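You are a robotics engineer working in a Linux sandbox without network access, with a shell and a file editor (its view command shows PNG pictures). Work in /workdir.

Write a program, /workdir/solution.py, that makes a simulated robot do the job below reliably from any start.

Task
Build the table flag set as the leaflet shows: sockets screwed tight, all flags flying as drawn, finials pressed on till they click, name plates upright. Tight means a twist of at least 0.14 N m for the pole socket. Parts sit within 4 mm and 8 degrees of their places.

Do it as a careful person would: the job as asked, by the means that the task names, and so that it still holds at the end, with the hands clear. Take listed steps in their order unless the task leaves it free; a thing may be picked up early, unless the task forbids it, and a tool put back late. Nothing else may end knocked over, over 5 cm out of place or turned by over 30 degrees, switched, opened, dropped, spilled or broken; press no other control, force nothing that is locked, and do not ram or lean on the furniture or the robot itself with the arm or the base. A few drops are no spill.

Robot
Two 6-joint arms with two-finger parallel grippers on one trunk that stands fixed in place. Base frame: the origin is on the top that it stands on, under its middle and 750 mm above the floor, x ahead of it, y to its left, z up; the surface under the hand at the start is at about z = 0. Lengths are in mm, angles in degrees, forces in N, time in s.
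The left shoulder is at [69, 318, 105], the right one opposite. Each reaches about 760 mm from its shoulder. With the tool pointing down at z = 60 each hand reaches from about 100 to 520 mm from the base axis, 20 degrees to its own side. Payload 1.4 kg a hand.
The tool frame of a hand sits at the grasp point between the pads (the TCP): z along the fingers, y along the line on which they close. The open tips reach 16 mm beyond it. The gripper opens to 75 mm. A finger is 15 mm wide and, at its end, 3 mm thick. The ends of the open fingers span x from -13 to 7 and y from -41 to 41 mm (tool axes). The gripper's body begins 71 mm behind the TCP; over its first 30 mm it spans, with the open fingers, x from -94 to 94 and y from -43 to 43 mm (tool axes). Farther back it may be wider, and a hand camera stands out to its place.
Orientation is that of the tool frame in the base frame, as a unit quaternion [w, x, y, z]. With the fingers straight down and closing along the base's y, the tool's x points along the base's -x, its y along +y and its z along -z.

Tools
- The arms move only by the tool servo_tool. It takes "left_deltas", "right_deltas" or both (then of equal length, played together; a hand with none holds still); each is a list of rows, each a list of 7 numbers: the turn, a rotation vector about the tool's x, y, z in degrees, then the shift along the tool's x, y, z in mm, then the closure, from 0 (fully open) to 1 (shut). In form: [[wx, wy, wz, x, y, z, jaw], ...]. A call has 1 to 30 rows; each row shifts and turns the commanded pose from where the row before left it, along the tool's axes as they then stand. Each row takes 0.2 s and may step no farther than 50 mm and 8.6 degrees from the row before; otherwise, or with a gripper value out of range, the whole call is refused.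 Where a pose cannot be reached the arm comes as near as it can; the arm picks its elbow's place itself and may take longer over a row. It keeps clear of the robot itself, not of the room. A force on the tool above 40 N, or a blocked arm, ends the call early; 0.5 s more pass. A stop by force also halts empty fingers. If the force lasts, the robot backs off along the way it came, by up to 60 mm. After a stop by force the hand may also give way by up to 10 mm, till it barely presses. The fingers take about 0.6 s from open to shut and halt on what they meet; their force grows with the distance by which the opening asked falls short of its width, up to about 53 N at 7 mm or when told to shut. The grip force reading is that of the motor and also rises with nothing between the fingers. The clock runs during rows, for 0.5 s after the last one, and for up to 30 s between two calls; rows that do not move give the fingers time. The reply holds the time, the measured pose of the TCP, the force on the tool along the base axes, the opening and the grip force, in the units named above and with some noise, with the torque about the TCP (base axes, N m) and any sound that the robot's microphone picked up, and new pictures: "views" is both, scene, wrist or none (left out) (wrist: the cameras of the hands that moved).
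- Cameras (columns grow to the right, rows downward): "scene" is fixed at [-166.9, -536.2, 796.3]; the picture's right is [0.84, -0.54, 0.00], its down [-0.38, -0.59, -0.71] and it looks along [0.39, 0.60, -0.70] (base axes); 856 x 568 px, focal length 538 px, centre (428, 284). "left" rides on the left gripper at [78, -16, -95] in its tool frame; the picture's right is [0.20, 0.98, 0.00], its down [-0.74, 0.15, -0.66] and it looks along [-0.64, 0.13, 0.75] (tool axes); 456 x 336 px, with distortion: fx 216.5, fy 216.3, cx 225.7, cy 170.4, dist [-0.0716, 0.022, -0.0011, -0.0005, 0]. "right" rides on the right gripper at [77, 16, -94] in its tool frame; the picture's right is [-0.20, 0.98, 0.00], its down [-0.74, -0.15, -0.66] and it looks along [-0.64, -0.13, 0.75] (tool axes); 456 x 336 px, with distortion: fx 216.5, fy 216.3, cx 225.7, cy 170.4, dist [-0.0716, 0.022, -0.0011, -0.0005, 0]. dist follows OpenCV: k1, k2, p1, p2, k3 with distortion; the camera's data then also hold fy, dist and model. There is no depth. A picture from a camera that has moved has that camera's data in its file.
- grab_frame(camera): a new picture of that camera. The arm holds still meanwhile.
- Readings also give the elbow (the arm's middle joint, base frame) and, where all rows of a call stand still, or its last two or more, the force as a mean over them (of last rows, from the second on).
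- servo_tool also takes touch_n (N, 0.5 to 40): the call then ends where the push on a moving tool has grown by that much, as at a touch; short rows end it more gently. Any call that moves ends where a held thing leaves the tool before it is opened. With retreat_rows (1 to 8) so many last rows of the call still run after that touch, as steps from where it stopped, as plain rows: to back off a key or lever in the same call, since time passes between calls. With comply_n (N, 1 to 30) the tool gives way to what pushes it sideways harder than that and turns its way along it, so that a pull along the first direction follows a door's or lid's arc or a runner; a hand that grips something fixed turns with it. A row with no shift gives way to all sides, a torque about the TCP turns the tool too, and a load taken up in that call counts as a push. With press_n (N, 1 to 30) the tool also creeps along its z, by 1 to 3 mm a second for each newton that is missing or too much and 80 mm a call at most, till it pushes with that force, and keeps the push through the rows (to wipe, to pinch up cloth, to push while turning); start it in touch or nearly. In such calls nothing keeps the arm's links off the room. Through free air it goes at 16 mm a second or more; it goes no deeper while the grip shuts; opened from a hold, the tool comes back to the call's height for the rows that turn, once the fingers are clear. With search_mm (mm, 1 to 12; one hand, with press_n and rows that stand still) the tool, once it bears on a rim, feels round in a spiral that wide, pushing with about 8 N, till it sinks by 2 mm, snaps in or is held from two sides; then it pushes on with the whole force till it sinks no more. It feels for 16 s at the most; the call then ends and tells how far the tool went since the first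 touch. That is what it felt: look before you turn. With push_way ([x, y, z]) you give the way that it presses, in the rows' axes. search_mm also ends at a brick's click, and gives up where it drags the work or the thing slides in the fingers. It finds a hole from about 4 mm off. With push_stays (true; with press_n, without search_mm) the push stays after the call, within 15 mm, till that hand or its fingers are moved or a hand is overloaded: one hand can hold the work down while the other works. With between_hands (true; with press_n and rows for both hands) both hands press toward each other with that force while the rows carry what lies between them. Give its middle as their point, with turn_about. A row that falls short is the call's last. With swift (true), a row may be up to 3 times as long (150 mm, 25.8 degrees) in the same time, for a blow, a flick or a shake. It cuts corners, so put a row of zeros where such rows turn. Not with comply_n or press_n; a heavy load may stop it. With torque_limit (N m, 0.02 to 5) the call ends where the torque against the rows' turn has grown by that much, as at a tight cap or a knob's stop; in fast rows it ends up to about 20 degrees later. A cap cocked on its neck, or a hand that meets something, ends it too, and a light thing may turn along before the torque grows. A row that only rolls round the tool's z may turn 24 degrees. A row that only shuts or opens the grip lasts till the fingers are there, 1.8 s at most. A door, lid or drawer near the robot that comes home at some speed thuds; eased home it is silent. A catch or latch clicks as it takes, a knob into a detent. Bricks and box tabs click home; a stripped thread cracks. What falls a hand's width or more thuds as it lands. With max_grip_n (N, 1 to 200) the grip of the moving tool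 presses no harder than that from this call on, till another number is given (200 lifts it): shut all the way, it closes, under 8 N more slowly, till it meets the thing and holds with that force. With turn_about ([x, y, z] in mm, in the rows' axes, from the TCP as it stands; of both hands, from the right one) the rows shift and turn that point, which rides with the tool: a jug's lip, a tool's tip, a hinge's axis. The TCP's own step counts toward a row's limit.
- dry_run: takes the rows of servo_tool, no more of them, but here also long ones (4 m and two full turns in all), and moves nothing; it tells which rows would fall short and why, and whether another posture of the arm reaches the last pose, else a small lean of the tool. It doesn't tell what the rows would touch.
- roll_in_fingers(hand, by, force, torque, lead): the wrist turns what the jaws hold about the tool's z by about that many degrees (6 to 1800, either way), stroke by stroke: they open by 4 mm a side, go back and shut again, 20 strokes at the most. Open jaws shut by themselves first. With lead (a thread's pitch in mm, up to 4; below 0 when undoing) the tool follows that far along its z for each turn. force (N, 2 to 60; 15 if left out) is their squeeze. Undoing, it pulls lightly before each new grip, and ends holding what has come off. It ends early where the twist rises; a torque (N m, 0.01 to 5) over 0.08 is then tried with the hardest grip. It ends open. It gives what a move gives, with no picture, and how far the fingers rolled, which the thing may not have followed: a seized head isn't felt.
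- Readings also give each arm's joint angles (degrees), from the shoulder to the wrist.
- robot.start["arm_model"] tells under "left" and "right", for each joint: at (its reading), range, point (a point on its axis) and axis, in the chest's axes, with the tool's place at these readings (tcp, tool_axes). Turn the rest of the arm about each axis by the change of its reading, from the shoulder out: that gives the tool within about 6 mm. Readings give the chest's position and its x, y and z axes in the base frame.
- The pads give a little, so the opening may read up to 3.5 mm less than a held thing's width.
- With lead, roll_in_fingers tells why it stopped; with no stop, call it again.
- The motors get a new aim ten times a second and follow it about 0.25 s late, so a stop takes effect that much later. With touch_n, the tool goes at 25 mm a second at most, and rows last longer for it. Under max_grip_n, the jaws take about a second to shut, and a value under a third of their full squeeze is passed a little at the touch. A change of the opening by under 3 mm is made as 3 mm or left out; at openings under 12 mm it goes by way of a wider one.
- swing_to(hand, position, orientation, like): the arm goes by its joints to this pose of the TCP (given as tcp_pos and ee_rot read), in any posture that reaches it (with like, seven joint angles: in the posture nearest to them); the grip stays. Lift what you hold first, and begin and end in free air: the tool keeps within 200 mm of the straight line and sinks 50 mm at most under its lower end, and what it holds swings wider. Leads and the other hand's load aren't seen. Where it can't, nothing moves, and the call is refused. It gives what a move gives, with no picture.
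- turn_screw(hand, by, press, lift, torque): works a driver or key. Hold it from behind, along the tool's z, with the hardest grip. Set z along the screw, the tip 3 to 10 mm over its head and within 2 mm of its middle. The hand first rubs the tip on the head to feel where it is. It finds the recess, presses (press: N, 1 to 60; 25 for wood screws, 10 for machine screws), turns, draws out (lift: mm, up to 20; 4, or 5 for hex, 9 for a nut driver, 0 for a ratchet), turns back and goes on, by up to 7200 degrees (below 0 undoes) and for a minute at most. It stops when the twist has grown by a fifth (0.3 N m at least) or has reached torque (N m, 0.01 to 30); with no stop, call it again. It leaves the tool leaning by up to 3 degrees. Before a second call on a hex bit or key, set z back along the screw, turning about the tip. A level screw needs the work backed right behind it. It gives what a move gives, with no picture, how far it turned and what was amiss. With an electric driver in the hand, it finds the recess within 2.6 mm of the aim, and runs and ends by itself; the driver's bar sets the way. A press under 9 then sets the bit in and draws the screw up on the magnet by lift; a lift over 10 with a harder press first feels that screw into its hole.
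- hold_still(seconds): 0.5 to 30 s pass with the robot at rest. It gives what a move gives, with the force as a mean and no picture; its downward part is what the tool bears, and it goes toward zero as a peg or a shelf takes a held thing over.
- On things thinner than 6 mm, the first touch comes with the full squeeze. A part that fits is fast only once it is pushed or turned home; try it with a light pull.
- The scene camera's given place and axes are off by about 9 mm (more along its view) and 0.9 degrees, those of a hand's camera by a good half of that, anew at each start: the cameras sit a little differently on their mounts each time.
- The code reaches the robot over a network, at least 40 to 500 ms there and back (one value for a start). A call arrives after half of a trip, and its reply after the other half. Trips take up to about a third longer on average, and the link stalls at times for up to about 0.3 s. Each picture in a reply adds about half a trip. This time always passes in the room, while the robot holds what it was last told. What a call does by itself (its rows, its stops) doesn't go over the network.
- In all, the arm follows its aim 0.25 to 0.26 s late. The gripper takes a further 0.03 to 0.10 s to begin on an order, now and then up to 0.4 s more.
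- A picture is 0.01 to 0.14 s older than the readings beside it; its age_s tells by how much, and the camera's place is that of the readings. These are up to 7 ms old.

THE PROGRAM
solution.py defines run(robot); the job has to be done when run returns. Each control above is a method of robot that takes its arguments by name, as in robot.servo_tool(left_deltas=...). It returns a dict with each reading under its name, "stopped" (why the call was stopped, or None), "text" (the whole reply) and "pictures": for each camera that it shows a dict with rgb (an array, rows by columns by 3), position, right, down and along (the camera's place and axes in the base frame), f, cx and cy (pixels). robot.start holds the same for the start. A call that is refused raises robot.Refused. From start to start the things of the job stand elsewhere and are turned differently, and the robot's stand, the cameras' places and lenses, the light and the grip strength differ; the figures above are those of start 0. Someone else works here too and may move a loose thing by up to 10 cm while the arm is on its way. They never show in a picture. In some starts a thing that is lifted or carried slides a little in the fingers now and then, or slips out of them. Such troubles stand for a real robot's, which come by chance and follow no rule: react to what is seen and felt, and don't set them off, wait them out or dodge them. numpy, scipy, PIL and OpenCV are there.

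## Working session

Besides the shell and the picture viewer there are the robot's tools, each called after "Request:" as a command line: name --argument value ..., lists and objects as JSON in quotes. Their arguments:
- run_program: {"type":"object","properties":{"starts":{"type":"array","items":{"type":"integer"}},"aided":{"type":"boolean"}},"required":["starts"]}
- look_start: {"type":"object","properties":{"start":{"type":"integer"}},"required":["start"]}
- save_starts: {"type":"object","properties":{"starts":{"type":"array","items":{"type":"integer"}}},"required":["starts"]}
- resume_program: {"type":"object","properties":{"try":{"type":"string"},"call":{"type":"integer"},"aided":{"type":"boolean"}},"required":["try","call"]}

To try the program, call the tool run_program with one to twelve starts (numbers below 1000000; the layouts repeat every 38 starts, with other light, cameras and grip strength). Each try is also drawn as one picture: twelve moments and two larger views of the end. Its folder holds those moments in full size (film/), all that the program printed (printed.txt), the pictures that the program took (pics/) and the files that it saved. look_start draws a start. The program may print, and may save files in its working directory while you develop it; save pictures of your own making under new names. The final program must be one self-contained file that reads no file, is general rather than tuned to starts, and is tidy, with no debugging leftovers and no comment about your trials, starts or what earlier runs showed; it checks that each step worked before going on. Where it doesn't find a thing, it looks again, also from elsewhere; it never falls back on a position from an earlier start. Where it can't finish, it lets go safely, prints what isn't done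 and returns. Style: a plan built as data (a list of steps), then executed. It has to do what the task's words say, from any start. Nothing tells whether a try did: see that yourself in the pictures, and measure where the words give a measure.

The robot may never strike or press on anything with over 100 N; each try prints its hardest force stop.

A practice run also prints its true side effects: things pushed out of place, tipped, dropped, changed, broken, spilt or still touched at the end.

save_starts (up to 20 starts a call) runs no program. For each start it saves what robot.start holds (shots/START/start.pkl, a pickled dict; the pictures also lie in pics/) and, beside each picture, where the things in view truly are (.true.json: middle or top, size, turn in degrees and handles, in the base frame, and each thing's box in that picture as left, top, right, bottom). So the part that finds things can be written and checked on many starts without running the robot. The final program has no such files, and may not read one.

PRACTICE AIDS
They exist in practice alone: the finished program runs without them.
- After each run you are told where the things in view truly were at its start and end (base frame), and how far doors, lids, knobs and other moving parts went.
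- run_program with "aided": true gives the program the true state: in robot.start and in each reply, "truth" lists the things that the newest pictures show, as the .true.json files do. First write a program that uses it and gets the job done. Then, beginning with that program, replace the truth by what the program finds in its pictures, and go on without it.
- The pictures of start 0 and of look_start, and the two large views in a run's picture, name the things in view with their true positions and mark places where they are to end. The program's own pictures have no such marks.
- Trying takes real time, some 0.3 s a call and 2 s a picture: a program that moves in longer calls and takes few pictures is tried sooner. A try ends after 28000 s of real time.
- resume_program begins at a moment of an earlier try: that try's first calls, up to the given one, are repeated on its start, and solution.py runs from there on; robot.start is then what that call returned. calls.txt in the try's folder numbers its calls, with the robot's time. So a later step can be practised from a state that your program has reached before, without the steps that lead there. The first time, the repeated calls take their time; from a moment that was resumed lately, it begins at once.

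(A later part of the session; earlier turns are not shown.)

```bash
cd /workdir; cat src/l_handling.py
```

```text
# ---------------------------------------------------------------- finding a part again

def look_round(cell, point, distance, count, views=(), **options):
    """The given views of a point and so many more, each from another side."""
    views = list(views)
    for _ in range(count):
        views.append(cell.look_at(point, distance, apart_from=views, **options))
    return views


def alike(one, other, kind):
    """Whether two poses of a kind of thing are about the same."""
    axis = [kind.middle, kind.middle + (0, 0, 15), kind.middle + (15 * (kind.size[X] > kind.size[Y] + 1), 0, 0)]
    return length(carry(one, axis) - carry(other, axis)).max() < 6


def carrier(cell, thing):
    """The board that a thing stands or lies on, if any."""
    feet = carry(thing.pose, thing.kind.corners)
    return next((board for board in cell.all(POLE_BOARD, FLAG_BOARD) if board is not thing and board.distance(feet).min() < 3), None)


def locate(cell, thing):
    """Finds a thing afresh from near, and gives the views. If it is not where it was, the hands look ever farther round."""
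    kind, others, board = thing.kind, cell.others(thing), carrier(cell, thing)
    for _ in range(3):
        spot, views, reach = thing.middle(), [], 10 + 0.4 * kind.size.max()
        for count in (2, 1, 1):
            views = look_round(cell, spot, 150 + 0.4 * kind.size.max(), count, views, skip=[thing])
            known = fit_thing(kind, thing.pose, views, others)
            found = [known] + search(kind, views, spot - reach, spot + reach, others)
            if not any(seen.support > 0.75 for seen in found):
                found += second_opinions(max(found, key=Thing.merit), views, others)
            best = max(found, key=lambda seen: seen.merit() + 0.06 * (seen is known))
            print(f"    {kind.name} scores {best.score:.2f} {best.support:.2f} (known {known.score:.2f} {known.support:.2f}), {length(best.middle() - spot):.1f} mm from where it was, lean {lean(best.pose):.0f}")
            if best.score < 0.2 or best.support > 0.7 and (len(views) > 2 or best.score > SURE and alike(best.pose, thing.pose, kind)):
                break
        if (best.score > 0.6 * SURE and kind.colours or best.support > 0.6) and length(best.middle() - spot) < 2 * reach:
            thing.pose, thing.score = best.pose, best.score
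            return views
        print(f"the {kind.name} is not where it was")
        if board and not kind.colours:
            find_again(cell, board)
            board = None
            continue
        cell.views = look_round(cell, spot, 290, 2)
        found = search(kind, cell.views + views, spot - 170, spot + 170, others)
        if not found or found[0].score < 0.6 * SURE:
            cell.things = others
            try:
                found = find_for_sure(cell, kind, 1, *TABLE)
            finally:
                cell.things = others + [thing]
        thing.pose, cell.views = found[0].pose, []
    raise Trouble(f"the {kind.name} doesn't show clearly")


def move_along(cell, stand, to):
    """Sets the base or a board to a new pose, with all that is on it."""
    change = twist(untwist(to @ inverse(stand.pose)))
    load = cell.mounted.values() if stand is cell.base else [thing for thing in cell.loose(*PARTS) if carrier(cell, thing) is stand]
    for thing in (stand, *load):
        thing.pose = change @ thing.pose


def find_again(cell, stand):
    """Looks for the base or a board that has been moved; a board is taken to have turned the least that its outline allows."""
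    known = stand.pose
    try:
        locate(cell, stand)
    finally:
        found, stand.pose = stand.pose, known
    half_turn = 180 * (stand is not cell.base and abs(wrap(heading(found) - heading(known))) > 90)
    move_along(cell, stand, found @ turn(Z, half_turn))


def sight_stand(cell, stand, views, point):
    """The base or a board as the views show it near a point."""
    def fitted(aside):
        return fit_thing(stand.kind, shift(*stand.pose[:2, 3]) @ turn(Z, heading(stand.pose)) @ shift(*aside), views, cell.others(stand),
                         (3, 3, 0.8, 0.15, 0.15, 0.6), (6, 4, 3, 2), carry(inverse(stand.pose), [point])[0])

    seen = fitted((0, 0))
    if seen.support < 0.75:
        other = max(map(fitted, ((-7, 0), (7, 0), (-15, 0), (15, 0), (0, -7), (0, 7))), key=lambda seen: np.nan_to_num(seen.support))
        seen = other if other.support > seen.support + 0.1 else seen
    print(f"    {stand.kind.name} seen {seen.score:.2f} {seen.support:.2f}", carry(seen.pose @ inverse(stand.pose), [point])[0] - point, offset(seen.pose, stand.pose)[3:])
    return seen


def confirm(cell, thing, view, views):
    """Checks in a new view that a thing is still where the older views showed it, and refines its pose."""
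    slack, others = (1.5, 1.5, 1.5, 3, 3, 3), cell.others(thing)
    seen = fit_thing(thing.kind, thing.pose, [view], others, slack, (4, 3, 2))
    before = thing.pose
    if seen.support < (0.3 if cell.troubles else 0.6) and seen.score < 0.8 * min(thing.score, SURE):
        raise Trouble(f"the {thing.kind.name} has moved ({seen.score:.2f} {seen.support:.2f})")
    thing.pose = fit_thing(thing.kind, thing.pose, [view, *views], others, slack, (3, 2, 2)).pose
    print(f"    confirmed {seen.score:.2f} {seen.support:.2f}", offset(thing.pose, before))


# ---------------------------------------------------------------- taking and setting down

def gripping(arm):
    return -(4.5 if arm.grips.width > 6 else 2.6) < arm.width - arm.grips.width < 2.5


def check_grip(arm):
    """Looks how the held thing sits between the pads, and gives the picture. Cloth is too thin to be felt, so it has to be seen."""
    view, thing = arm.look().moved(np.eye(4), 0.05), arm.held
    empty = arm.width < 1.5
    if empty and arm.grips.width > 3 or fit_grasp(arm, [view]) < 0.35 and empty:
        arm.held, thing.pose = None, shift(z=12 - thing.middle()[Z]) @ thing.pose
        raise Trouble(f"the {thing.kind.name} is not between the fingers")
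    return view


def likely_turns(kind, start, views, angles):
    """The two turns of a pose about its own z, well apart, that go best with the colours in the views."""
    poses = start @ turn(Z, angles)
    scores = agreement(kind, poses, views)
    return [poses[scores.argmax()], poses[np.where(np.abs(wrap(angles - angles[scores.argmax()])) > 14, scores, -9).argmax()]]


def fit_grasp(arm, views):
    """Sets the held thing to where the views show it, and tells how well they do."""
    kind, before, rolls = arm.held.kind, inverse(arm.grasp), arm.grips.rolls
    frame = turn(Y, -np.degrees(np.arctan2(before[X, Z], before[Z, Z])))  # y along the closing line, z along the part
    pivot = carry(arm.grasp, [(-2, 0, 7)])[0] * (not rolls, not rolls, 1)
    views = [view.moved(frame @ inverse(arm.tool), view.sway) for view in views]

    def fitted(start, prior, loose=1.0, aside=np.zeros(6)):
        slack = np.array((1.2 * loose, 0.4, 1.2 * loose, 1, 2.5 * loose, 5 if rolls else 1))
        start = nudge(start @ shift(*pivot), aside) @ shift(*-pivot)
        return fit_outline(kind.drawn, start, views, slack, reaches=(4, 3, 2, 2), prior=prior, pivot=pivot)

    starts = [frame @ before]
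    if rolls:
        starts += likely_turns(kind, starts[0], views, np.arange(-60, 61, 3))
    prior = frame @ inverse(arm.taken)
    fits = [fitted(start, prior @ turn(Z, rolls * heading(inverse(prior) @ start))) for start in starts]
    best = max(fits, key=lambda fit: fit.support * ramp(fit.count, 0, fits[0].count + 1) + 0.03 * (fit is fits[0]))
    start = best.pose
    if best.support < 0.75:
        slides = np.concatenate([np.column_stack(grid((-4, 0, 4), [0], (-8, -4, 0, 4, 8), [0], (-10, 0, 10), [0])),
                                 np.column_stack(grid((-3, 3), [0], (-3, 3), [0], range(30, 331, 25), [0]))])
        slid = max((fitted(start, None, 2, slide) for slide in slides), key=lambda fit: fit.support * min(fit.count / max(best.count, 1), 1))
        if slid.support > best.support + 0.12:
            print(f"the {kind.name} has slid in the fingers ({best.support:.2f})")
            best, arm.taken = slid, inverse(slid.pose) @ frame
    print(f"    in hand: width {arm.width:.1f} support {best.support:.2f} n {best.count}", offset(best.pose @ shift(*pivot), frame @ before @ shift(*pivot)), best.spread)
    arm.grasp = twist(untwist(inverse(best.pose) @ frame))
    arm.held.pose = arm.tool @ inverse(arm.grasp)
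    return best.support


def side_views(cell, arm, earlier):
    """Pictures of the held part's foot from the other hand, placed by where they show this hand.

    One is enough if the last of the earlier views looks at the foot from the side, too."""
    part, views = arm.held, []
    foot, hand = part.pose[:3, 3], gripper_pieces(arm.tool, arm.width)
    solids = [Solid(carry(T, solid.corners), solid.colour) for solid, T in hand + [(solid, part.pose) for solid in part.kind.drawn]]
    slanting = earlier[-1].shows([foot - 10 * UP]) > 0.5 and unit(earlier[-1].camera[:3, 3] - foot)[Z] < 0.8
    cell.busy = arm
    try:
        for _ in range(3):
            view = cell.look_at(foot, 165, skip=[part], square_to=(earlier + views)[-1], elevation=25)
            fit = fit_outline(solids, best_shift(solids, np.eye(4), [view], 10), [view], (3, 3, 3, 0.05, 0.05, 0.05), reaches=(4, 3, 2), pivot=foot)
            print(f"    side view {fit.support:.2f} n {fit.count}", fit.pose[:3, 3], "way", unit(view.camera[:3, 3] - foot))
            view = view.moved(inverse(fit.pose), 0.4)
            view.covers = view.covers + hand
            view.open = np.uint8(255) * view.open_area(2)
            views += [view] * (fit.support > 0.4)
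            if len(views) + slanting >= 2:
                break
    except Trouble as trouble:
        print(trouble)
    try:
        cell.park(cell.other(arm))
    finally:
        cell.busy = None
    return views


def close_on(arm, thing, grips, grasp):
    """Shuts the fingers on a thing that lies about as planned between them; the pads bring it into their middle."""
    arm.set_opening(0, max_grip_n=grips.force)
    arm.grips = grips
    if not gripping(arm):
        width = arm.width
        arm.set_opening(grips.opening)
        raise Trouble(f"the fingers missed the {thing.kind.name} and shut to {width:.0f} mm")
    arm.held, arm.grasp = thing, grasp @ twist(untwist(inverse(thing.pose @ grasp) @ arm.tool) * (1, 0, 1, 0, 1, 0))
    arm.taken = arm.grasp


def let_go(arm):
    arm.held = None
    arm.set_opening(arm.grips.opening)


def withdraw(arm, by=APPROACH):
    arm.glide(arm.tool @ shift(z=-by), 8)


def pick(cell, thing, move, views, rise):
    """Takes a thing and lifts it; if its board comes up with it, both are set back."""
    arm, board = move.arm, carrier(cell, thing)
    cell.go(arm, arm.solve(thing.pose @ move.grasp @ shift(z=-APPROACH)), move.grips.opening)
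    view = arm.look()
    confirm(cell, thing, view, views)
    board_shows = board and sight_stand(cell, board, [view], thing.middle()).support > 0.6
    tool = thing.pose @ move.grasp
    thing.missed += (tool,)
    arm.glide(tool @ shift(z=-19), 8)
    arm.line_up(tool @ shift(z=-10), tool[:3, Z], 1.1)
    arm.glide(tool @ shift(z=move.grips.press), 4)
    print("    pick miss", offset(arm.tool, tool))
    if length(offset(arm.tool, tool)[3:]) > 2.2:
        raise Trouble(f"the hand doesn't get square to the {thing.kind.name}")
    close_on(arm, thing, move.grips, move.grasp)
    taken = arm.tool
    arm.glide(shift(z=rise) @ taken, 8)
    view = check_grip(arm)
    if board_shows and sight_stand(cell, board, [view], taken[:3, 3]).support < 0.3:
        arm.glide(taken, 4)
        let_go(arm)
        cell.lost.add(board)
        raise Trouble(f"the {thing.kind.name} sticks in its {board.kind.name}")
    thing.missed = thing.missed[:-1]


def set_down(cell, move, rise):
    arm = move.arm
    cell.go(arm, arm.solve(shift(z=rise) @ move.goal @ arm.grasp))
    check_grip(arm)
    tool = move.goal @ arm.grasp
    arm.glide(shift(z=14) @ tool, 8)
    arm.line_up(shift(z=5) @ tool, -UP, 1.5, 2)
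    arm.glide(tool, 3)
    print("    set down miss", offset(arm.tool, tool))
    thing = arm.held
    let_go(arm)
    thing.pose = move.resting
    withdraw(arm)


# ---------------------------------------------------------------- getting a part into the right grip

@dataclass
class Errand:
    """A thing that is to get to a goal.

    move(arm, grips, grasps, costs) gives the cheapest Move there, or None. rests are the ways to leave the thing
    on the table between two grips, from the last to the first: its pose, and the leans at which it may be let go."""
    thing: Thing
    grips: tuple
    rise: float
    move: callable
    rests: tuple = ()


LIFT = 35.0


def holds(cell, errand, thing):
    """The ways in which the thing is held or could be taken, as (arm, grips, grasps, costs)."""
    arm = cell.holder(thing)
    if arm:
        return [(arm, arm.grips, arm.grasp[None], np.zeros(1))]
    rise = errand.rise if thing is errand.thing else LIFT
    options = [(arm, grips, *pick_options(cell, arm, thing, grips, rise, [errand.thing])) for arm in cell.arms for grips in errand.grips]
    return [option for option in options if len(option[2])]


def free_spots(cell, thing):
    """Places on the bare table for a thing, far apart, those with most room and nearest to the base first."""
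    room = np.min([other.distance(cell.bare + 5 * UP) for other in cell.others(thing)], 0) - thing.kind.size.max() / 2
    worth = np.minimum(room, 55) - 0.06 * length(cell.bare - cell.base.middle()) - 0.12 * np.abs(cell.bare[:, X] - 290)
    worth[room < 10] = -np.inf
    while np.isfinite(worth.max()):
        spot = cell.bare[worth.argmax()]
        worth[length(cell.bare - spot) < 70] = -np.inf
        yield spot


def resting_moves(cell, thing, options, rest, leans):
    """Moves that leave a thing on the table in a certain way, at one free spot after the other."""
    upright = lean(rest) < 10 and abs(thing.kind.size[X] - thing.kind.size[Y]) < 1
    for spot in itertools.islice(free_spots(cell, thing), 8):
        for yaws in np.split(np.arange(0, 360, 15), 1 if upright else 4):
            yaw, tilt = grid(yaws, leans)
            goals = shift(*spot) @ turn(Z, yaw) @ turn(Y, tilt) @ rest
            goals[:, 2, 3] += 0.5 - carry(goals, thing.kind.corners)[..., 2].min(1)
            move = cheapest(cheapest_move(cell, arm, thing, grips, grasps, costs, goals, (tilt / 12) ** 2, LIFT)
                            for arm, grips, grasps, costs in options)
            if move:
                move.resting = shift(*spot) @ turn(Z, yaw[np.abs(goals - move.goal).sum((1, 2)).argmin()]) @ rest
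                yield move


def next_move(cell, errand, thing, stops):
    """The first move of a cheap way to the goal with at most so many stops on the table, at the cost of the whole way."""
    options = holds(cell, errand, thing)
    found = [cheapest(errand.move(*option) for option in options)]
    for later, (rest, leans) in enumerate(errand.rests[:stops] if options else ()):
        if any(found):
            break
        for move in itertools.islice(resting_moves(cell, errand.thing, options, rest, leans), 8):
            onward = next_move(cell, errand, Thing(thing.kind, move.resting), later)
            if onward:
                move.cost += onward.cost + 3
                found.append(move)
            if len(found) > (3 if thing is errand.thing else 1):
                break
    return cheapest(found)


def easiest(cell, errands):
    """Of the errands for parts that are all alike, the one whose part is in hand, or else the one that costs least."""
    def cost(errand):
        move = next_move(cell, errand, errand.thing, len(errand.rests))
        return (move.cost if move else 50) + 6 * errand.thing.tries

    errands = [errand for errand in errands if cell.holder(errand.thing)] or errands
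    return min(errands, key=cost) if len(errands) > 1 else errands[0]


def fetch(cell, kind, errand_for, k):
    """Gets a part of a kind into a hand, if need be by way of the table, so that it can go to place k; gives that move."""
    for arm in cell.arms:
        if arm.held is not None and arm.held.kind is not kind:
            put_away(cell, arm)
    errand = easiest(cell, [errand_for(cell, thing, k) for thing in cell.loose(kind)])
    thing = errand.thing
    thing.tries += 1
    for _ in range(8):
        holder = cell.holder(thing)
        if not holder:
            views = locate(cell, thing)
            thing.pose = squared_up(thing.pose) if kind in (SOCKET, FINIAL, POLE) else thing.pose
        move = next_move(cell, errand, thing, len(errand.rests))
        if not move:
            raise Trouble(f"no way is found to move the {kind.name}")
        print(f"    move: {move.arm.name} cost {move.cost:.1f} w {move.grips.width} grasp at", move.grasp[:3, 3], f"tilt {180 - lean(move.grasp):.0f} goal", move.goal[:3, 3], f"lean {lean(move.goal):.0f}")
        if not holder:
            pick(cell, thing, move, views, errand.rise)
        elif move.resting is None:
            return move
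        else:
            set_down(cell, move, LIFT)
    raise Trouble(f"the {kind.name} can't be got into a fit grip")


def put_away(cell, arm):
    """Leaves what a hand holds on the table."""
    options = [(arm, arm.grips, arm.grasp[None], np.zeros(1))]
    for rest in arm.held.kind.rests[::-1]:
        for move in resting_moves(cell, arm.held, options, rest, (0, -11, 10, -22, 20)):
            return set_down(cell, move, LIFT)
    raise Trouble(f"there is no place to leave the {arm.held.kind.name}")
```

```bash
cd /workdir; cat src/o_poles.py src/p_flags.py src/q_finials.py src/r_plates.py src/s_plan.py
```

```text
# ---------------------------------------------------------------- poles

POLE_GRIPS = Grips(POLE, 7.7, 24, 30, lambda x, height, tilt, depth: ((height - 60) / 45) ** 2 + ((abs(tilt) - 55) / 40) ** 2 + ((depth - 5) / 7) ** 2 + (tilt > 0),
                   [0], (48, 56, 64, 100, 120, 140), ROUND, np.arange(-130, 131, 10), (2, 6, 10))
POLE_SEATED = 36.0
COLLAR_TOP, POLE_TOP = POLE_SEATED + 83, POLE_SEATED + 158


def pole_errand(cell, pole, k):
    def move(arm, grips, grasps, costs):
        return cheapest_move(cell, arm, pole, grips, grasps, costs, all_round(seat(cell, STUDS[k], POLE_SEATED)), 0, 40)

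    return Errand(pole, (POLE_GRIPS,), 40, move)


def place_pole(cell, k):
    if (POLE, k) in cell.mounted:
        return check_seat(cell, POLE, k)
    move = fetch(cell, POLE, pole_errand, k)
    arm, pole = move.arm, move.arm.held
    insert(cell, move, cell.base, SOCKET_SEATED + 38 - POLE_SEATED, (1.3, 1.3), 10)
    lower(arm, seat(cell, STUDS[k], POLE_SEATED), 4)
    let_go(arm)
    pole.pose, cell.mounted[POLE, k] = seat(cell, STUDS[k], POLE_SEATED), pole
    withdraw(arm)
    check_seat(cell, POLE, k, arm.look())


# ---------------------------------------------------------------- flags

def both_ways(angles):
    return np.outer((1, -1), angles).ravel()


SLEEVE_GRIPS = Grips(FLAGS[0], 14.6, 28, 20, lambda x, height, tilt, depth: ((height - 30) / 20) ** 2 + ((abs(tilt) - 65) / 50) ** 2 + ((depth - 6) / 7) ** 2,
                     [0], (22, 36, 48), ROUND, both_ways(range(30, 151, 10)), (4, 9), rolls=True)
PINCH_GRIPS = Grips(FLAGS[0], 14.6, 22, 20, lambda x, height, tilt, depth: 8 / np.maximum(overhang(tilt, depth), 0.1) + ((height - 30) / 20) ** 2 + ((abs(tilt) - 90) / 16) ** 2,
                    [0], (18, 30, 42), both_ways([*range(52, 73, 4), *range(108, 129, 4)]), both_ways(range(70, 111, 10)), np.arange(11.5, 16, 0.7), press=2.5, rolls=True)
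CLOTH_GRIPS = Grips(FLAGS[0], 1.2, 18, 20, lambda x, height, tilt, depth: 1 + ((x - 30) / 35) ** 2 + ((abs(tilt) - 55) / 60) ** 2,
                    (25, 50, 78), (14, 30, 46), (0, 180), np.arange(-170, 171, 10), (8,))
FLAG_END_GRIPS = Grips(FLAGS[0], 60, 72, 15, lambda x, height, tilt, depth: 2 + ((depth - 8) / 7) ** 2,
                       [0], [0], (0, 180), np.arange(-180, 180, 7.5), (6, 9.5, 12), shift(z=30) @ turn(X, 90))
FLAG_RESTS = tuple((lying, (0, -10, 10)) for lying in FLAGS[0].rests[1:])
CLOTH_TOP = COLLAR_TOP + 58


def free_swing(cell, flag, k):
    """The angles from the base's x, to either side, at which a flag can hang on its pole and still be swung home."""
    angles = np.arange(0, 360, 10)
    balls = moved_balls(seat(cell, STUDS[k], COLLAR_TOP) @ turn(Z, angles), flag.kind.balls)
    free = gap_to_things(balls, cell.others(flag, cell.mounted[POLE, k])) > 2
    return np.r_[0, angles[1:][np.cumprod(free[1:]) > 0], -angles[1:][np.cumprod(free[:0:-1]) > 0]]


def flag_errand(cell, flag, k):
    yaws = np.unique(wrap(free_swing(cell, flag, k)))
    goals = seat(cell, STUDS[k], COLLAR_TOP) @ turn(Z, yaws)

    def move(arm, grips, grasps, costs):
        return None if grips is FLAG_END_GRIPS else cheapest_move(
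            cell, arm, flag, grips, grasps, costs, goals, (yaws != 0) + np.abs(yaws) / 70, POLE_TOP - COLLAR_TOP + 17)

    return Errand(flag, (SLEEVE_GRIPS, PINCH_GRIPS, CLOTH_GRIPS, FLAG_END_GRIPS), 40, move, FLAG_RESTS)


def covered(cell, flag):
    """Whether another loose flag lies on this one."""
    others = [other for other in cell.loose(*FLAGS) if other is not flag]
    rising = moved_balls(shift(z=np.array([10, 20, 30])) @ flag.pose, flag.kind.balls)
    return not cell.holder(flag) and gap_to_things(rising, others).min() < -0.5


def hang_flag(cell, k):
    flag = cell.all(FLAGS[k])[0]
    if covered(cell, flag) and not cell.troubles:
        raise Trouble(f"the {flag.kind.name} lies under another")
    move = fetch(cell, FLAGS[k], flag_errand, k)
    arm = move.arm
    print("    flag yaw", heading(inverse(cell.base.pose) @ move.goal), arm.grips.width, arm.grips.opening)
    insert(cell, move, Thing(BARE_TOP, seat(cell, STUDS[k], POLE_TOP)), POLE_TOP - COLLAR_TOP, (1.3, 1.3), 10, watched=True)
    lower(arm, seat(cell, STUDS[k], COLLAR_TOP), 5, max_grip_n=4)
    let_go(arm)
    flag.pose, cell.mounted[flag.kind, k] = seat(cell, STUDS[k], COLLAR_TOP) @ turn(Z, heading(inverse(cell.base.pose) @ flag.pose)), flag
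    withdraw(arm)


def sight_flag(cell, k):
    """Finds how a flag hangs on its pole, and gives its angle from the base's x."""
    flag, pole = cell.mounted[FLAGS[k], k], cell.mounted[POLE, k]
    hung = seat(cell, STUDS[k], COLLAR_TOP) @ turn(Z, heading(inverse(cell.base.pose) @ flag.pose))
    views, others = [], cell.others(flag, pole)
    for count in (2, 1, 1):
        views = look_round(cell, carry(hung, [(35, 0, 40)])[0], 190, count, views, skip=[flag, pole], elevation=50)
        best = max((fit_thing(flag.kind, start, views, others, (1.5, 1.5, 1, 1.2, 1.2, 8), pivot=(0, 0, 0))
                    for start in [hung] + likely_turns(flag.kind, hung, views, np.arange(0, 360, 4))), key=lambda seen: seen.score + seen.support)
        print(f"    flag seen {best.score:.2f} {best.support:.2f}", untwist(inverse(seat(cell, STUDS[k], COLLAR_TOP)) @ best.pose))
        if best.support > 0.6:
            break
    if not best.support > 0.4:
        check_seat(cell, flag.kind, k)
        raise Trouble(f"the {flag.kind.name} is not to be seen on its pole")
    flag.pose = best.pose
    return heading(inverse(cell.base.pose) @ flag.pose)


def pushing_poses(axis, postures, radius, angles, way):
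    """For each posture of the shut fingers, the tool's poses as their tips touch a cloth that hangs at these angles round an axis."""
    tips = moved_balls(postures, gripper_balls(1, 0)[:2 * len(FINGER_BALLS)])
    sunk = -13 - (tips[..., 2] - tips[..., 3]).min(-1)
    tips[..., 2] += sunk[:, None]
    dipped = np.sqrt(np.maximum(tips[..., 3] ** 2 - np.maximum(tips[..., 2], 0) ** 2, 0))
    cloths = axis @ turn(Z, angles)
    ahead = way * cloths[:, :3, Y]
    reach = np.where(dipped[..., None] > 0, tips[..., :3] @ ahead.T + dipped[..., None], -np.inf).max(1) + 0.6
    middle = np.average(tips[..., :3], 1, np.broadcast_to(dipped[..., None], tips[..., :3].shape)) @ cloths[:, :3, X].T
    places = cloths[:, :3, 3] + (radius - middle)[..., None] * cloths[:, :3, X] - reach[..., None] * ahead + sunk[:, None, None] * UP
    return pose(postures[:, None, :3, :3], places)


def best_push(cell, k, start, end):
    """An arm and a path of its tool that push the cloth from one angle round to another, or else half of the way."""
    flag, axis, way = cell.mounted[FLAGS[k], k], seat(cell, STUDS[k], CLOTH_TOP), np.sign(end - start)
    axis[:2, 3] = flag.at(0, 0, 52)[:2] if abs(start) < 30 else cell.mounted[POLE, k].at(0, 0, 135)[:2]
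    towards, tilt, roll = grid(np.arange(0, 360, 20), (10, 20, 30, 42, 55), np.arange(0, 360, 30))
    postures, choices = turn(Z, towards) @ turn(Y, 180 - tilt) @ turn(Z, roll), []
    for share, radius, arm in itertools.product((1, 0.5), (72, 55, 38), cell.arms):
        if choices and share < 1:
            break
        ends = start - 12 * way, start + share * (end - start)
        tools = pushing_poses(axis, postures, radius, np.linspace(*ends, int(abs(ends[1] - ends[0]) / 25) + 2), way)
        costs = tilt / 25 + (72 - radius) / 12 + reach_costs(arm, tools.reshape(-1, 4, 4), 25).reshape(tools.shape[:2]).max(1)
        hopeful, costs = cheap_first(np.arange(len(tools)), costs, 40)
        space = cell.space(arm, arm.hand(0), [flag])
        space.things.append(obstacle("sleeve", flag.kind.solids[:1], flag.pose))
        costs += room_costs(space, tools[hopeful].reshape(-1, 4, 4), 25).reshape(len(hopeful), tools.shape[1]).max(1)
        if np.isfinite(costs).any():
            angles = ends[0] + (ends[1] - ends[0]) * np.r_[0, eased(int(abs(ends[1] - ends[0]) / 3) + 3)]
            choices.append((costs.min(), arm, pushing_poses(axis, postures[hopeful[[costs.argmin()]]], radius, angles, way)[0]))
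    if not choices:
        raise Trouble(f"no finger gets to the {flag.kind.name}")
    return min(choices, key=lambda choice: choice[0])[1:]


def fly_flag(cell, k):
    """Swings a flag round its pole with a fingertip till it flies along the base, and tells how many pushes that took."""
    flag, end = cell.mounted[FLAGS[k], k], None
    for count in range(8):
        angle = sight_flag(cell, k)
        if abs(angle) < max(2.2, 0.7 * count):
            return count
        end = 0 if end is None or abs(angle) > 8 else np.clip(end - 0.8 * angle, -5, 5)
        swing = free_swing(cell, flag, k)
        if not swing.min() - 20 < angle < swing.max() + 20:
            angle -= np.sign(angle) * 360
        arm, tools = best_push(cell, k, angle, end)
        print("    push", arm.name, angle, 180 - lean(tools[0]), len(tools))
        cell.go(arm, arm.postures(shift(z=25) @ tools[0]), 0)
        arm.glide(tools[0], 6)
        arm.follow(arm.postures(tools[1:]))
        print("    pushed", offset(arm.tool, tools[-1]))
        arm.glide(shift(*(6 * unit(tools[-2, :3, 3] - tools[-1, :3, 3]) + 2 * UP)) @ arm.tool, 4)
        arm.glide(shift(z=28) @ arm.tool, 8)
        flag.pose = seat(cell, STUDS[k], COLLAR_TOP)
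    raise Trouble(f"the {flag.kind.name} doesn't stay along the base")


def fit_flag(cell, k):
    if (FLAGS[k], k) not in cell.mounted:
        hang_flag(cell, k)
    fly_flag(cell, k)


def check_flags(cell):
    """Looks at every flag again, and sets right those that have been brushed aside."""
    for _ in range(3):
        if not sum(fly_flag(cell, k) for k in (2, 1, 0)):
            return
    raise Trouble("the flags don't all stay along the base")


# ---------------------------------------------------------------- finials

FINIAL_GRIPS = Grips(FINIAL, 15.2, 27, 25, lambda x, height, tilt, depth: ((height - 10) / 4) ** 2 + (tilt / 60) ** 2 + ((depth - 7) / 7) ** 2,
                     [0], (7, 9.5, 12), ROUND, np.arange(-135, 136, 7.5), (3, 6, 9.5, 11, 12.5))
FINIAL_END_GRIPS = Grips(FINIAL, 27.5, 40, 10, lambda x, height, tilt, depth: 2 + ((depth - 6) / 7) ** 2,
                         [0], [0], (0, 180), np.arange(-180, 180, 7.5), (6, 9.5, 12), shift(z=13.75) @ turn(X, 90))
FINIAL_RESTS = ((FINIAL.rests[0], (0, 8, -8, 15, -15)), (FINIAL.rests[1], (0, -11, 10, -22, 20)))
FINIAL_SEATED = POLE_TOP - 9
PRESSES = (9, 15, 20, 24, 27, 30, 33)


def lowest_tip(grasps, width):
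    """How low the fingers reach beside the part that they hold, in its frame."""
    tips = moved_balls(grasps, gripper_balls(1, width)[:2 * len(FINGER_BALLS)])
    return np.where(length(tips[..., :2]) < width / 2 + 4, tips[..., 2] - tips[..., 3], 99).min(-1)


def leaning_top(cell, k):
    """Where a pole's top is to be expected: the weight of the cloth tips it a little in its socket."""
    return seat(cell, STUDS[k], POLE_TOP) @ shift(x=3.5)


def finial_errand(cell, finial, k):
    goals = all_round(leaning_top(cell, k) @ shift(z=FINIAL_SEATED - POLE_TOP))

    def move(arm, grips, grasps, costs):
        fit = (lean(grasps) > 100) & (lowest_tip(grasps, grips.width) > -2) & (grips is FINIAL_GRIPS)
        return cheapest_move(cell, arm, finial, grips, grasps[fit], costs[fit], goals, 0, LIFT, force=27)

    return Errand(finial, (FINIAL_GRIPS,), LIFT, move, FINIAL_RESTS)


def press_finial(cell, k):
    """Puts a finial on a pole and presses ever harder till it is heard to click."""
    if (FINIAL, k) in cell.mounted:
        return
    move = fetch(cell, FINIAL, finial_errand, k)
    arm, finial = move.arm, move.arm.held
    arm.heard = ""
    insert(cell, move, Thing(CLAD_TOP, leaning_top(cell, k)), POLE_TOP - FINIAL_SEATED, (1.2, 1.2), 8, watched=True)
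    arm.set_opening(0, max_grip_n=200)
    entered = arm.tool[:3, 3]
    for force in PRESSES:
        if "snap" in arm.heard or length(arm.tool[:3, 3] - entered) > 16:
            break
        push(arm, force)
        print("    press", force, arm.tool[:3, 3] - entered, arm.force, arm.width, arm.heard)
    push(arm, 0)
    if "snap" not in arm.heard:
        arm.glide(shift(z=20) @ arm.tool, 4)
        raise Trouble("the finial doesn't click")
    arm.settle(arm.solve(pose(arm.tool[:3, :3], entered - 2.5 * UP)))
    let_go(arm)
    finial.pose, cell.mounted[FINIAL, k] = leaning_top(cell, k) @ shift(z=FINIAL_SEATED - POLE_TOP), finial
    withdraw(arm)


# ---------------------------------------------------------------- name plates

PLATE_GRIPS = Grips(PLATES[0], 3.8, 18, 45, lambda x, height, tilt, depth: (x / 25) ** 2 + (tilt / 50) ** 2,
                    (-28, -14, 0, 14, 28), [25], (0, 180), np.arange(-80, 81, 10), [8])
PLATE_SEATED = 22.0
DIP = 7.0  # degrees by which a plate's first corner goes ahead


def plate_errand(cell, plate, k):
    back, half_turn = grid((0, 3, 5.5, 8, 11), (0, 180))
    goals = seat(cell, SLOTS[k], SLOT_TOP) @ turn(X, back) @ shift(z=PLATE_SEATED - SLOT_TOP) @ turn(Z, half_turn)

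    def move(arm, grips, grasps, costs):
        return cheapest_move(cell, arm, plate, grips, grasps, costs, goals, (back / 6) ** 2, LIFT)

    return Errand(plate, (PLATE_GRIPS,), LIFT, move)


def stand_plate(cell, k):
    """Dips one corner of a name plate into its slot, slides it to the slot's end, and lowers the other corner."""
    if (PLATES[k], k) in cell.mounted:
        return check_seat(cell, PLATES[k], k)
    move = fetch(cell, PLATES[k], plate_errand, k)
    arm, plate, level = move.arm, move.arm.held, inverse(cell.base.pose) @ move.goal
    corner = np.sign((arm.grasp @ arm.build.camera)[X, 3]) * np.array([45, 0, 0])

    def dipped(along, height, angle):
        return cell.base.pose @ level @ shift(*corner + along * unit(corner) + height * UP) @ turn(Y, np.sign(corner[X]) * angle) @ shift(*-corner)

    move.goal = dipped(-8, 0, DIP)
    insert(cell, move, cell.base, SLOT_TOP - PLATE_SEATED, (5, 1.3), 6)
    for stop in ((3.5, 0, DIP), (3.5, 0, 2), (2.5, -5, 0)):
        arm.glide(dipped(*stop) @ arm.grasp, 3)
    push(arm, 4)
    print("    pushed to", untwist(inverse(seat(cell, SLOTS[k], 0)) @ plate.pose))
    if plate.pose[2, 3] > seat(cell, SLOTS[k], PLATE_SEATED)[2, 3] + 2.5:
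        raise Trouble(f"the {plate.kind.name} doesn't go down into its slot")
    push(arm, 0)
    let_go(arm)
    plate.pose, cell.mounted[plate.kind, k] = seat(cell, SLOTS[k], PLATE_SEATED), plate
    withdraw(arm)
    check_seat(cell, plate.kind, k, arm.look())


# ---------------------------------------------------------------- the plan

@dataclass(eq=False)
class Step:
    """One piece of the job, and the kind of part and the place that it is about.

    Stages come in the leaflet's order; within a stage, the order is free."""
    stage: int
    text: str
    action: callable
    kind: Kind = None
    place: int = None
    done: bool = False
    troubles: int = 0


def make_plan():
    places = list(enumerate(("China", "office", "Germany")))
    return [Step(0, "look round", survey),
            Step(1, "find the parts", take_stock),
            *(Step(2, f"screw the {name} socket tight", fit_socket, SOCKET, k) for k, name in places),
            *(Step(3, f"stand the {name} pole in its socket", place_pole, POLE, k) for k, name in places),
            *(Step(4, f"fly the {name} flag", fit_flag, FLAGS[k], k) for k, name in places[::-1]),
            *(Step(5, f"press on the {name} finial", press_finial, FINIAL, k) for k, name in places),
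            *(Step(6, f"stand the {kind.name} in its slot", stand_plate, kind, k) for k, kind in enumerate(PLATES)),
            Step(7, "check that all flags still fly as drawn", check_flags)]


MOST_TROUBLES = 6


def attempt(robot, text, action, *arguments):
    """Does something, and tells whether it worked."""
    try:
        action(*arguments)
        return True
    except (Trouble, robot.Refused, ArithmeticError, LookupError, ValueError) as trouble:
        print(f"{text}: {trouble}")
        return False


def back_off(cell, arm):
    """Takes a hand out of its work, the way it came, and sees what it still holds."""
    tight = cell.space(arm).clearance(arm.joints)[0] < 8
    if arm.held is not None and gripping(arm):
        if tight:
            arm.glide(shift(z=np.clip(arm.arrived[2, 3] - arm.tool[2, 3], 12, 100)) @ arm.tool, 4)
    elif tight:
        if arm.held is None and arm.opening == 0 and arm.width > 3:
            let_go(arm)
        withdraw(arm, 30)
    if arm.held is not None:
        check_grip(arm)


def recover(cell, afresh):
    """Gets ready for another try after trouble; to begin afresh, the hands put down what they hold."""
    cell.busy = None
    for arm in cell.arms:
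        attempt(cell.robot, "back off", back_off, cell, arm)
    for thing in list(cell.lost):
        seats = [place for place, part in cell.mounted.items() if part is thing]
        attempt(cell.robot, f"find the {thing.kind.name}", *((check_seat, cell, *seats[0]) if seats else (find_again, cell, thing)))
    cell.lost.clear()
    for arm in cell.arms:
        if arm.held is not None and afresh(arm.held):
            attempt(cell.robot, "put the part down", put_away, cell, arm)


def open_steps(cell, steps):
    """The steps still to do, the next one first. A part that has left its seat opens its step again."""
    held = [arm.held.kind for arm in cell.arms if arm.held]
    return sorted((step for step in steps if not step.done or step.kind and (step.kind, step.place) not in cell.mounted),
                  key=lambda step: (step.stage, step.kind not in held, step.troubles))


def carry_out(cell, steps):
    while (step := next(iter(open_steps(cell, steps)), None)) and step.troubles < MOST_TROUBLES:
        cell.troubles = step.troubles
        step.done = attempt(cell.robot, step.text, step.action, cell, *[step.place] * bool(step.kind))
        if not step.done:
            step.troubles += 1
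            recover(cell, lambda part: step.troubles % 2 == 0 and len(part.kind.rests) > 1)


def clear_hands(cell):
    recover(cell, lambda part: True)
    for arm in cell.arms:
        attempt(cell.robot, "park", cell.park, arm)


def run(robot):
    cell, steps = Cell(robot), make_plan()
    carry_out(cell, steps)
    clear_hands(cell)
    left = [step.text for step in open_steps(cell, steps)]
    print("not done: " + "; ".join(left) if left else "the flag set is built")
```

```bash
cd /workdir; cat x3.py; echo ------; cat dev.py; echo ------; cat src/h_parts.py; cat sm.py; cat seg.sh
```

```text
_attempt=attempt
STATE=[]
class Abort(BaseException): pass
CAP_CLOCK,CAP_TROUBLES=3600,12
def attempt(robot,text,action,*a):
    cell=CELL[0]; steps=STATE[0]; step=next((s for s in steps if s.text==text),None)
    if step:
        if cell.robot.n: checkpoint(cell,0,text,[(s.text,s.troubles,s.done) for s in steps])
        if cell.robot.last['clock']-STATE[1]>CAP_CLOCK or sum(s.troubles for s in steps)-STATE[2]>=CAP_TROUBLES: raise Abort
        print('##',text,step.troubles)
    def f(*a):
        try: action(*a)
        except Trouble: print('TROUBLE at call',cell.robot.n,[l for l in cell.robot.last['text'].split('\n') if l.startswith(('heard','stop'))]); raise
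        except Exception: print('TROUBLE CRASH'); traceback.print_exc(file=sys.stdout); raise Trouble('crash')
        finally: sys.stdout.flush()
    return _attempt(robot,text,f,*a)
def run(robot):
    real=sys.stdout; sys.stdout=open('out.txt','w')
    cell,i,state=begin(robot); steps=make_plan()
    for t,n,d in state or ():
        for s in steps:
            if s.text==t: s.troubles,s.done=n,d
    STATE.extend([steps,robot.start['clock'],sum(s.troubles for s in steps)])
    try: carry_out(cell,steps); print('##','end'); clear_hands(cell)
    except Abort: print('## aborted')
    left=open_steps(cell,steps); print('the flag set is built' if not left else 'not done')
    finish(cell); sys.stdout.close(); sys.stdout=real
    print(len(left),'left;',sum(s.troubles for s in steps),'troubles')
------
# development helpers, appended to the program in practice runs only
import pickle,time,sys,os,glob,json,io,traceback
np.set_printoptions(precision=2,suppress=True,linewidth=170)
class Logged:
    def __init__(s,robot): s.r=robot; s.start=robot.start; s.Refused=robot.Refused; s.log=[]; s.n=0; s.last=robot.start; s.truth=robot.start.get('truth')
    def __getattr__(s,name):
        if name.startswith('__'): raise AttributeError(name)
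        def f(**k):
            r=getattr(s.r,name)(**k)
            if name!='dry_run': s.n+=1; s.last=r
            if r.get('truth'): s.truth=r['truth']
            s.log.append((name,k,{a:b for a,b in r.items() if a!='pictures'})); return r
        return f
_look=Arm.look
def _logged_look(self):
    v=_look(self); v.call=self.robot.n; v.clock=self.reply['clock']; save_view(v,self); return v
Arm.look=_logged_look
def save_view(v,arm):
    d={k:getattr(v,k) for k in ('side','read','way','width','camera','tool','gains','call','clock')}; d['png']=cv2.imencode('.png',v.rgb)[1]
    d['things']=[(t.kind.name,t.pose.copy(),t is arm.held) for t in CELL[0].things[3:]] if CELL else []; d['truth']=arm.robot.truth
    os.makedirs('views',exist_ok=True); pickle.dump(d,open(f'views/{v.call:04d}.pkl','wb'))
CELL=[]
def _named():
    out={}
    for k,v in globals().items():
        if isinstance(v,type) and v.__module__==Arm.__module__ or isinstance(v,(Kind,Thing,Grips)): out[k]=v
        elif isinstance(v,(tuple,list)) and v and isinstance(v[0],(Kind,Thing,Grips)): out.update({f'{k}{i}':x for i,x in enumerate(v)})
    return out
def checkpoint(cell,index,label,state=None):
    ids={id(v):k for k,v in _named().items()}; ids[id(cell.robot)]='robot'
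    class P(pickle.Pickler):
        def persistent_id(s,o): return ids.get(id(o))
    r=cell.robot.last
    for a in cell.arms: a.reply={k:v for k,v in a.reply.items() if k!='pictures'}
    with open(f'ck_{cell.robot.n:04d}.pkl','wb') as f:
        pickle.dump((r['clock'],list(r['left_joint angles'])+list(r['right_joint angles']),cell.robot.n,index,label),f); P(f).dump((cell,state))
    print(f'== ck {cell.robot.n} clock {r["clock"]:.0f} cpu {time.process_time():.0f} next {index} {label}')
def restore(robot):
    r=robot.start; me=np.array(list(r['left_joint angles'])+list(r['right_joint angles'])); best=None
    for fn in sorted(glob.glob('/workdir/runs/*/ck_*.pkl')):
        try: c,q,n,i,l=pickle.load(open(fn,'rb'))
        except Exception: continue
        d=abs(c-r['clock'])*.2+np.abs(me-q).max()
        if best is None or d<=best[0]: best=(d,fn)
    named=_named(); named['robot']=robot
    class U(pickle.Unpickler):
        def persistent_load(s,k): return named[k]
    with open(best[1],'rb') as f:
        c,q,n,i,l=pickle.load(f); cell,state=U(f).load()
    robot.n=n; print('resumed',best,i,l)
    for a in cell.arms: a.take_readings(r)
    cell.busy=None
    for t in cell.things: t.pose=twist(untwist(t.pose))
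    return cell,i,state
def begin(robot):
    robot=Logged(robot)
    cell,i,state=restore(robot) if robot.start['clock']>5 else (Cell(robot),0,None)
    CELL.append(cell); return cell,i,state
def finish(cell):
    pickle.dump(dict(calls=cell.robot.log),open('log.pkl','wb')); print('end clock',cell.robot.last['clock'],'cpu',round(time.process_time()),'calls',cell.robot.n)
def truths(cell,*names):
    T=cell.robot.truth or []
    if not isinstance(T,list): T=sum([v if isinstance(v,list) else v['things'] for v in T.values()],[])
    out=[]
    for t in T:
        if any(n in t['name'] for n in names) and 'yaw' in t:
            s=(t['name'],t['centre'],t['yaw'],t['tilt'])
            if s not in out: out.append(s)
    return out
def state_line(arm,tag=''):
    r=arm.reply; n=arm.name
    print(tag,'part',arm.held.pose[:3,3] if arm.held else arm.tool[:3,3],'lag',arm.aim-arm.read,'F',r[n+'_wrist_force'],'T',r[n+'_wrist_torque'],'w',arm.width,[l for l in r['text'].split('\n') if not l.startswith(('left','right','chest','clock'))])
def raw(arm,rows,**k):
    jaw=float(np.clip(1-arm.opening/OPENING,0,1))
    arm.take_readings(arm.robot.servo_tool(**{arm.name+'_deltas':[[*map(float,r),jaw] for r in rows]},**k))
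def read_way(arm,way):
    """true direction -> direction in the rows' axes"""
    t=links(arm.stated_root,arm.build.read_joints(arm.solve(np.array([arm.tool,nudge(arm.tool,np.r_[way*2,0,0,0])])),0))[:,6]
    return unit((inverse(t[0])@t[1])[:3,3])
------


# ---------------------------------------------------------------- the set's parts
# A part's frame sits at the middle of its foot, z up. The base's x runs to the right as the leaflet shows it.

BASE_TOP, STUD_TOP, SLOT_TOP, BOARD_TOP, HOLDER_TOP = 22.0, 33.0, 30.0, 8.0, 34.0
STUDS = ((-135, 18), (-30, 18), (75, 18))
SLOTS = ((-95, -30), (110, -30))
HOLDERS = ((-60, 70), (0, 70), (60, 70))
RACKS = ((0, -90), (0, -55))
PLINTH = Solid([(x * (164.7 - short), y * (44.4 - narrow), z) for x in (1, -1) for y in (1, -1) for z, short, narrow in
                ((0, 0.6, 0.6), (0.6, 0, 0.6), (0.6, 0.6, 0), (19.2, 0, 1.8), (19.2, 1.8, 0), (21, 1.8, 1.8))], "mahogany")
BASE = Kind("base", [PLINTH] + [lathe([(21, 2.6), (33.5, 2.6)], "steel", at) for at in STUDS]
            + [box((x - 48.6, x + 48.6), (y - 6.7, y + 6.7), *layer) for x, y in SLOTS for layer in (((21, 29.6),), ((29.65, 29.7), "brass"))],
            ("mahogany", "brass"), rims=[box((x - 46.1, x + 46.1), (y - 3.5, y + 3.5), (29.75, 29.8), "rim") for x, y in SLOTS])
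SLAB = box((-99.4, 99.4), (-109.6, 109.6), (0, BOARD_TOP), "wood")
BOARD = Kind("board", [SLAB], ("wood",))
POLE_BOARD = Kind("pole board", [SLAB] + [lathe([(BOARD_TOP, 10), (HOLDER_TOP, 10)], None, at) for at in HOLDERS], ("wood",))
FLAG_BOARD = Kind("flag board", [SLAB] + [lathe([(BOARD_TOP, 4), (33, 4)], None, (x, 83)) for x in (-60, 0, 60)]
                  + [box((x - 50, x + 50), (y - 7, y + 7), (BOARD_TOP, 18)) for x, y in RACKS], ("wood",))
SOCKET = Kind("socket", [lathe([(0, 13.5), (14, 13.5)], "brass"), lathe([(14, 8.65), (38, 8.65)], "brass")],
              ("brass",), ((0, 0), (0, 101), (0, 180)), [rim(38.05, 8.6), rim(38.15, 4.2), rim(-0.05, 13.4), rim(-0.15, 3), rim(14.05, 13.4)])
FINIAL = Kind("finial", [lathe([(0, 7.15), (9, 7.2), (12, 7.75), (15, 7.6), (18, 6.2), (27.5, 0.3)], "brass")],
              ("brass",), ((0, 0), (0, 86), (0, 106)), [rim(-0.05, 7.1), rim(-0.15, 4.3)])
POLE = Kind("pole", [lathe([(0, 3.85), (157, 3.85), (158, 3.1)], "steel"), lathe([(78.6, 6.4), (82.8, 6.4)], "steel")])
POLE_END = lathe([(-13, 3.85), (-1, 3.85), (0, 3.1)], "steel")
BARE_TOP = Kind("pole top", [POLE_END, lathe([(-50, 3.85), (-13, 3.85)], "steel"), lathe([(-158, 3.85), (-50, 3.85)])], rims=[rim(0.05, 3.2)])
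CLAD_TOP = Kind("pole top", [POLE_END, lathe([(-38, 7.3), (-15, 7.3)], "sleeve"), lathe([(-75, 7.3), (-38, 7.3)])], rims=[rim(0.05, 3.2)])


def flag(name, bands, emblem=None):
    """A flag from its bands as (bottom, top, colour) and its emblem as (x, z, half width, half height, colour)."""
    solids = [lathe([(0, 7.3), (60, 7.3)], "pale")] + [box((7, 90.8), (-0.6, 0.6), band[:2], band[2]) for band in bands]
    if emblem:
        x, z, wide, high, colour = emblem
        solids.append(Solid([(x + wide * np.cos(a), y, z + high * np.sin(a)) for a in np.radians(range(0, 360, 30)) for y in (-0.7, 0.7)], colour))
    return Kind(name, solids, tuple(dict.fromkeys(solid.colour for solid in solids[1:] + solids[:1])), ((0, 0), (90, 0), (-90, 0)), [rim(-0.05, 7.2)])


FLAGS = (flag("Chinese flag", [(2, 58, "red")], (21, 44.5, 5, 5, "brass")),
         flag("office flag", [(10.5, 58, "blue"), (6.5, 10.5, "brass"), (2, 6.5, "blue")], (48.5, 36, 17, 14, "pale")),
         flag("German flag", [(20.7, 39.3, "red"), (2, 20.7, "brass"), (39.3, 58, "black")]))
PLATES = (Kind("China plate", [box((-44.7, 44.7), (-1.9, 1.9), (0, 34.2), "brass")], ("brass",)),
          Kind("Germany plate", [box((-44.7, 44.7), (-1.9, 1.9), (0, 34.2), "steel")]))
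PARTS = (SOCKET, POLE, FINIAL, *FLAGS, *PLATES)

HEAP = Solid([(15 + long * np.cos(a), wide * np.sin(a), z) for z, long, wide in ((45, 135, 100), (95, 120, 90), (150, 60, 50))
              for a in np.radians(range(0, 360, 30))])
TRAY = Kind("laundry tray", [box((-145.5, 145.5), (-109.5, 109.5), (0, 61), "grey"), HEAP])
LEADS = Kind("tray of leads", [box((-107, 107), (-258, 258), (0, 10.5), "black")], ("black",))
LEAFLET = Kind("leaflet", [box((-230, 230), (0, 325), (-25, 3))])
import sys,glob,re,os
for d in sorted(sum([glob.glob(f'/workdir/runs/{a}*') for a in sys.argv[1:]],[])):
    fn=d+'/out.txt' if os.path.exists(d+'/out.txt') else d+'/printed.txt'
    L=open(fn).read().split('\n'); out=[]; ck='0'
    for i,l in enumerate(L):
        if l.startswith('== ck'): w=l.split(); ck=f'{w[2]}@{w[4]}'
        elif l.startswith('## '): out.append(('\n  ' if out and out[-1].startswith(' !') else ' ')+f'[{ck} '+''.join(x[:3] for x in l[3:].split() if x not in('the','in','its','on'))+']')
        elif l.startswith('TROUBLE'): out.append(' !'+(l.split()[3] if 'call' in l else 'CRASH')+' '+L[i+1].split(': ',1)[-1][:70]+(' HEARD' if 'heard' in l else ''))
        elif 'has slid' in l or 'not where it was' in l and not out[-1].endswith('?'): out.append(' slid' if 'slid' in l else ' ?')
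    print(os.path.basename(d),''.join(out)[:1500],'|',[l[:40] for l in L if l.startswith(('end clock','the flag set'))])
#!/bin/bash
# seg.sh run ck [lines] : the log from a checkpoint on
f=/workdir/runs/$1/out.txt; [ -f $f ] || f=/workdir/runs/$1/printed.txt
awk -v c="$2" '$1=="==" && $3==c {on=1} on' $f | grep -v "line up" | cut -c1-${4:-150} | head -${3:-30} | sed 's/^ *//; s/  */ /g'
```

```bash
cd /workdir; grep -h "out of reach" runs/036_start4[6-9]/calls.txt 2>/dev/null | head -3; cat t45.py; ls runs/036_start46 | head -20; cat off.py
```

```text
from cl import *
import glob,os,re
for d in sorted(glob.glob('runs/036*')):
    run=os.path.basename(d); L=load(run)
    for i,(n,k,r) in enumerate(L,1):
        x=[l for l in r['text'].split('\n') if not re.match(r'(left_|right_|left joints allow|right joints allow|chest|clock|truth|heard|stops so far|stopped in row|picture|$)',l)]
        if x and not(run[-2:]=='49' and i>900): print(run[-2:],i,n[:5],[l[:210] for l in x][:2])
calls.txt
ck_0062.pkl
ck_0089.pkl
ck_0122.pkl
ck_0281.pkl
ck_0389.pkl
ck_0452.pkl
ck_0486.pkl
ck_0520.pkl
ck_0549.pkl
ck_0557.pkl
ck_0623.pkl
ck_0688.pkl
ck_0762.pkl
ck_0795.pkl
ck_0828.pkl
ck_0869.pkl
ck_0877.pkl
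ck_0911.pkl
ck_0942.pkl
# off.load(run, ck) -> the cell as checkpointed, without a robot
import S,pickle,time
from S import *
np.set_printoptions(precision=1,suppress=True,linewidth=170)
def _named():
    out={}
    for k,v in vars(S).items():
        if isinstance(v,type) and v.__module__=='S' or isinstance(v,(Kind,Thing,Grips)): out[k]=v
        elif isinstance(v,(tuple,list)) and v and isinstance(v[0],(Kind,Thing,Grips)): out.update({f'{k}{i}':x for i,x in enumerate(v)})
    return out
def load(run,ck):
    named=_named(); named['robot']=None
    class U(pickle.Unpickler):
        def persistent_load(s,k): return named[k]
    with open(f'/workdir/runs/{run}/ck_{ck:04d}.pkl','rb') as f:
        pickle.load(f); cell,state=U(f).load()
    cell.busy=None
    return cell
```

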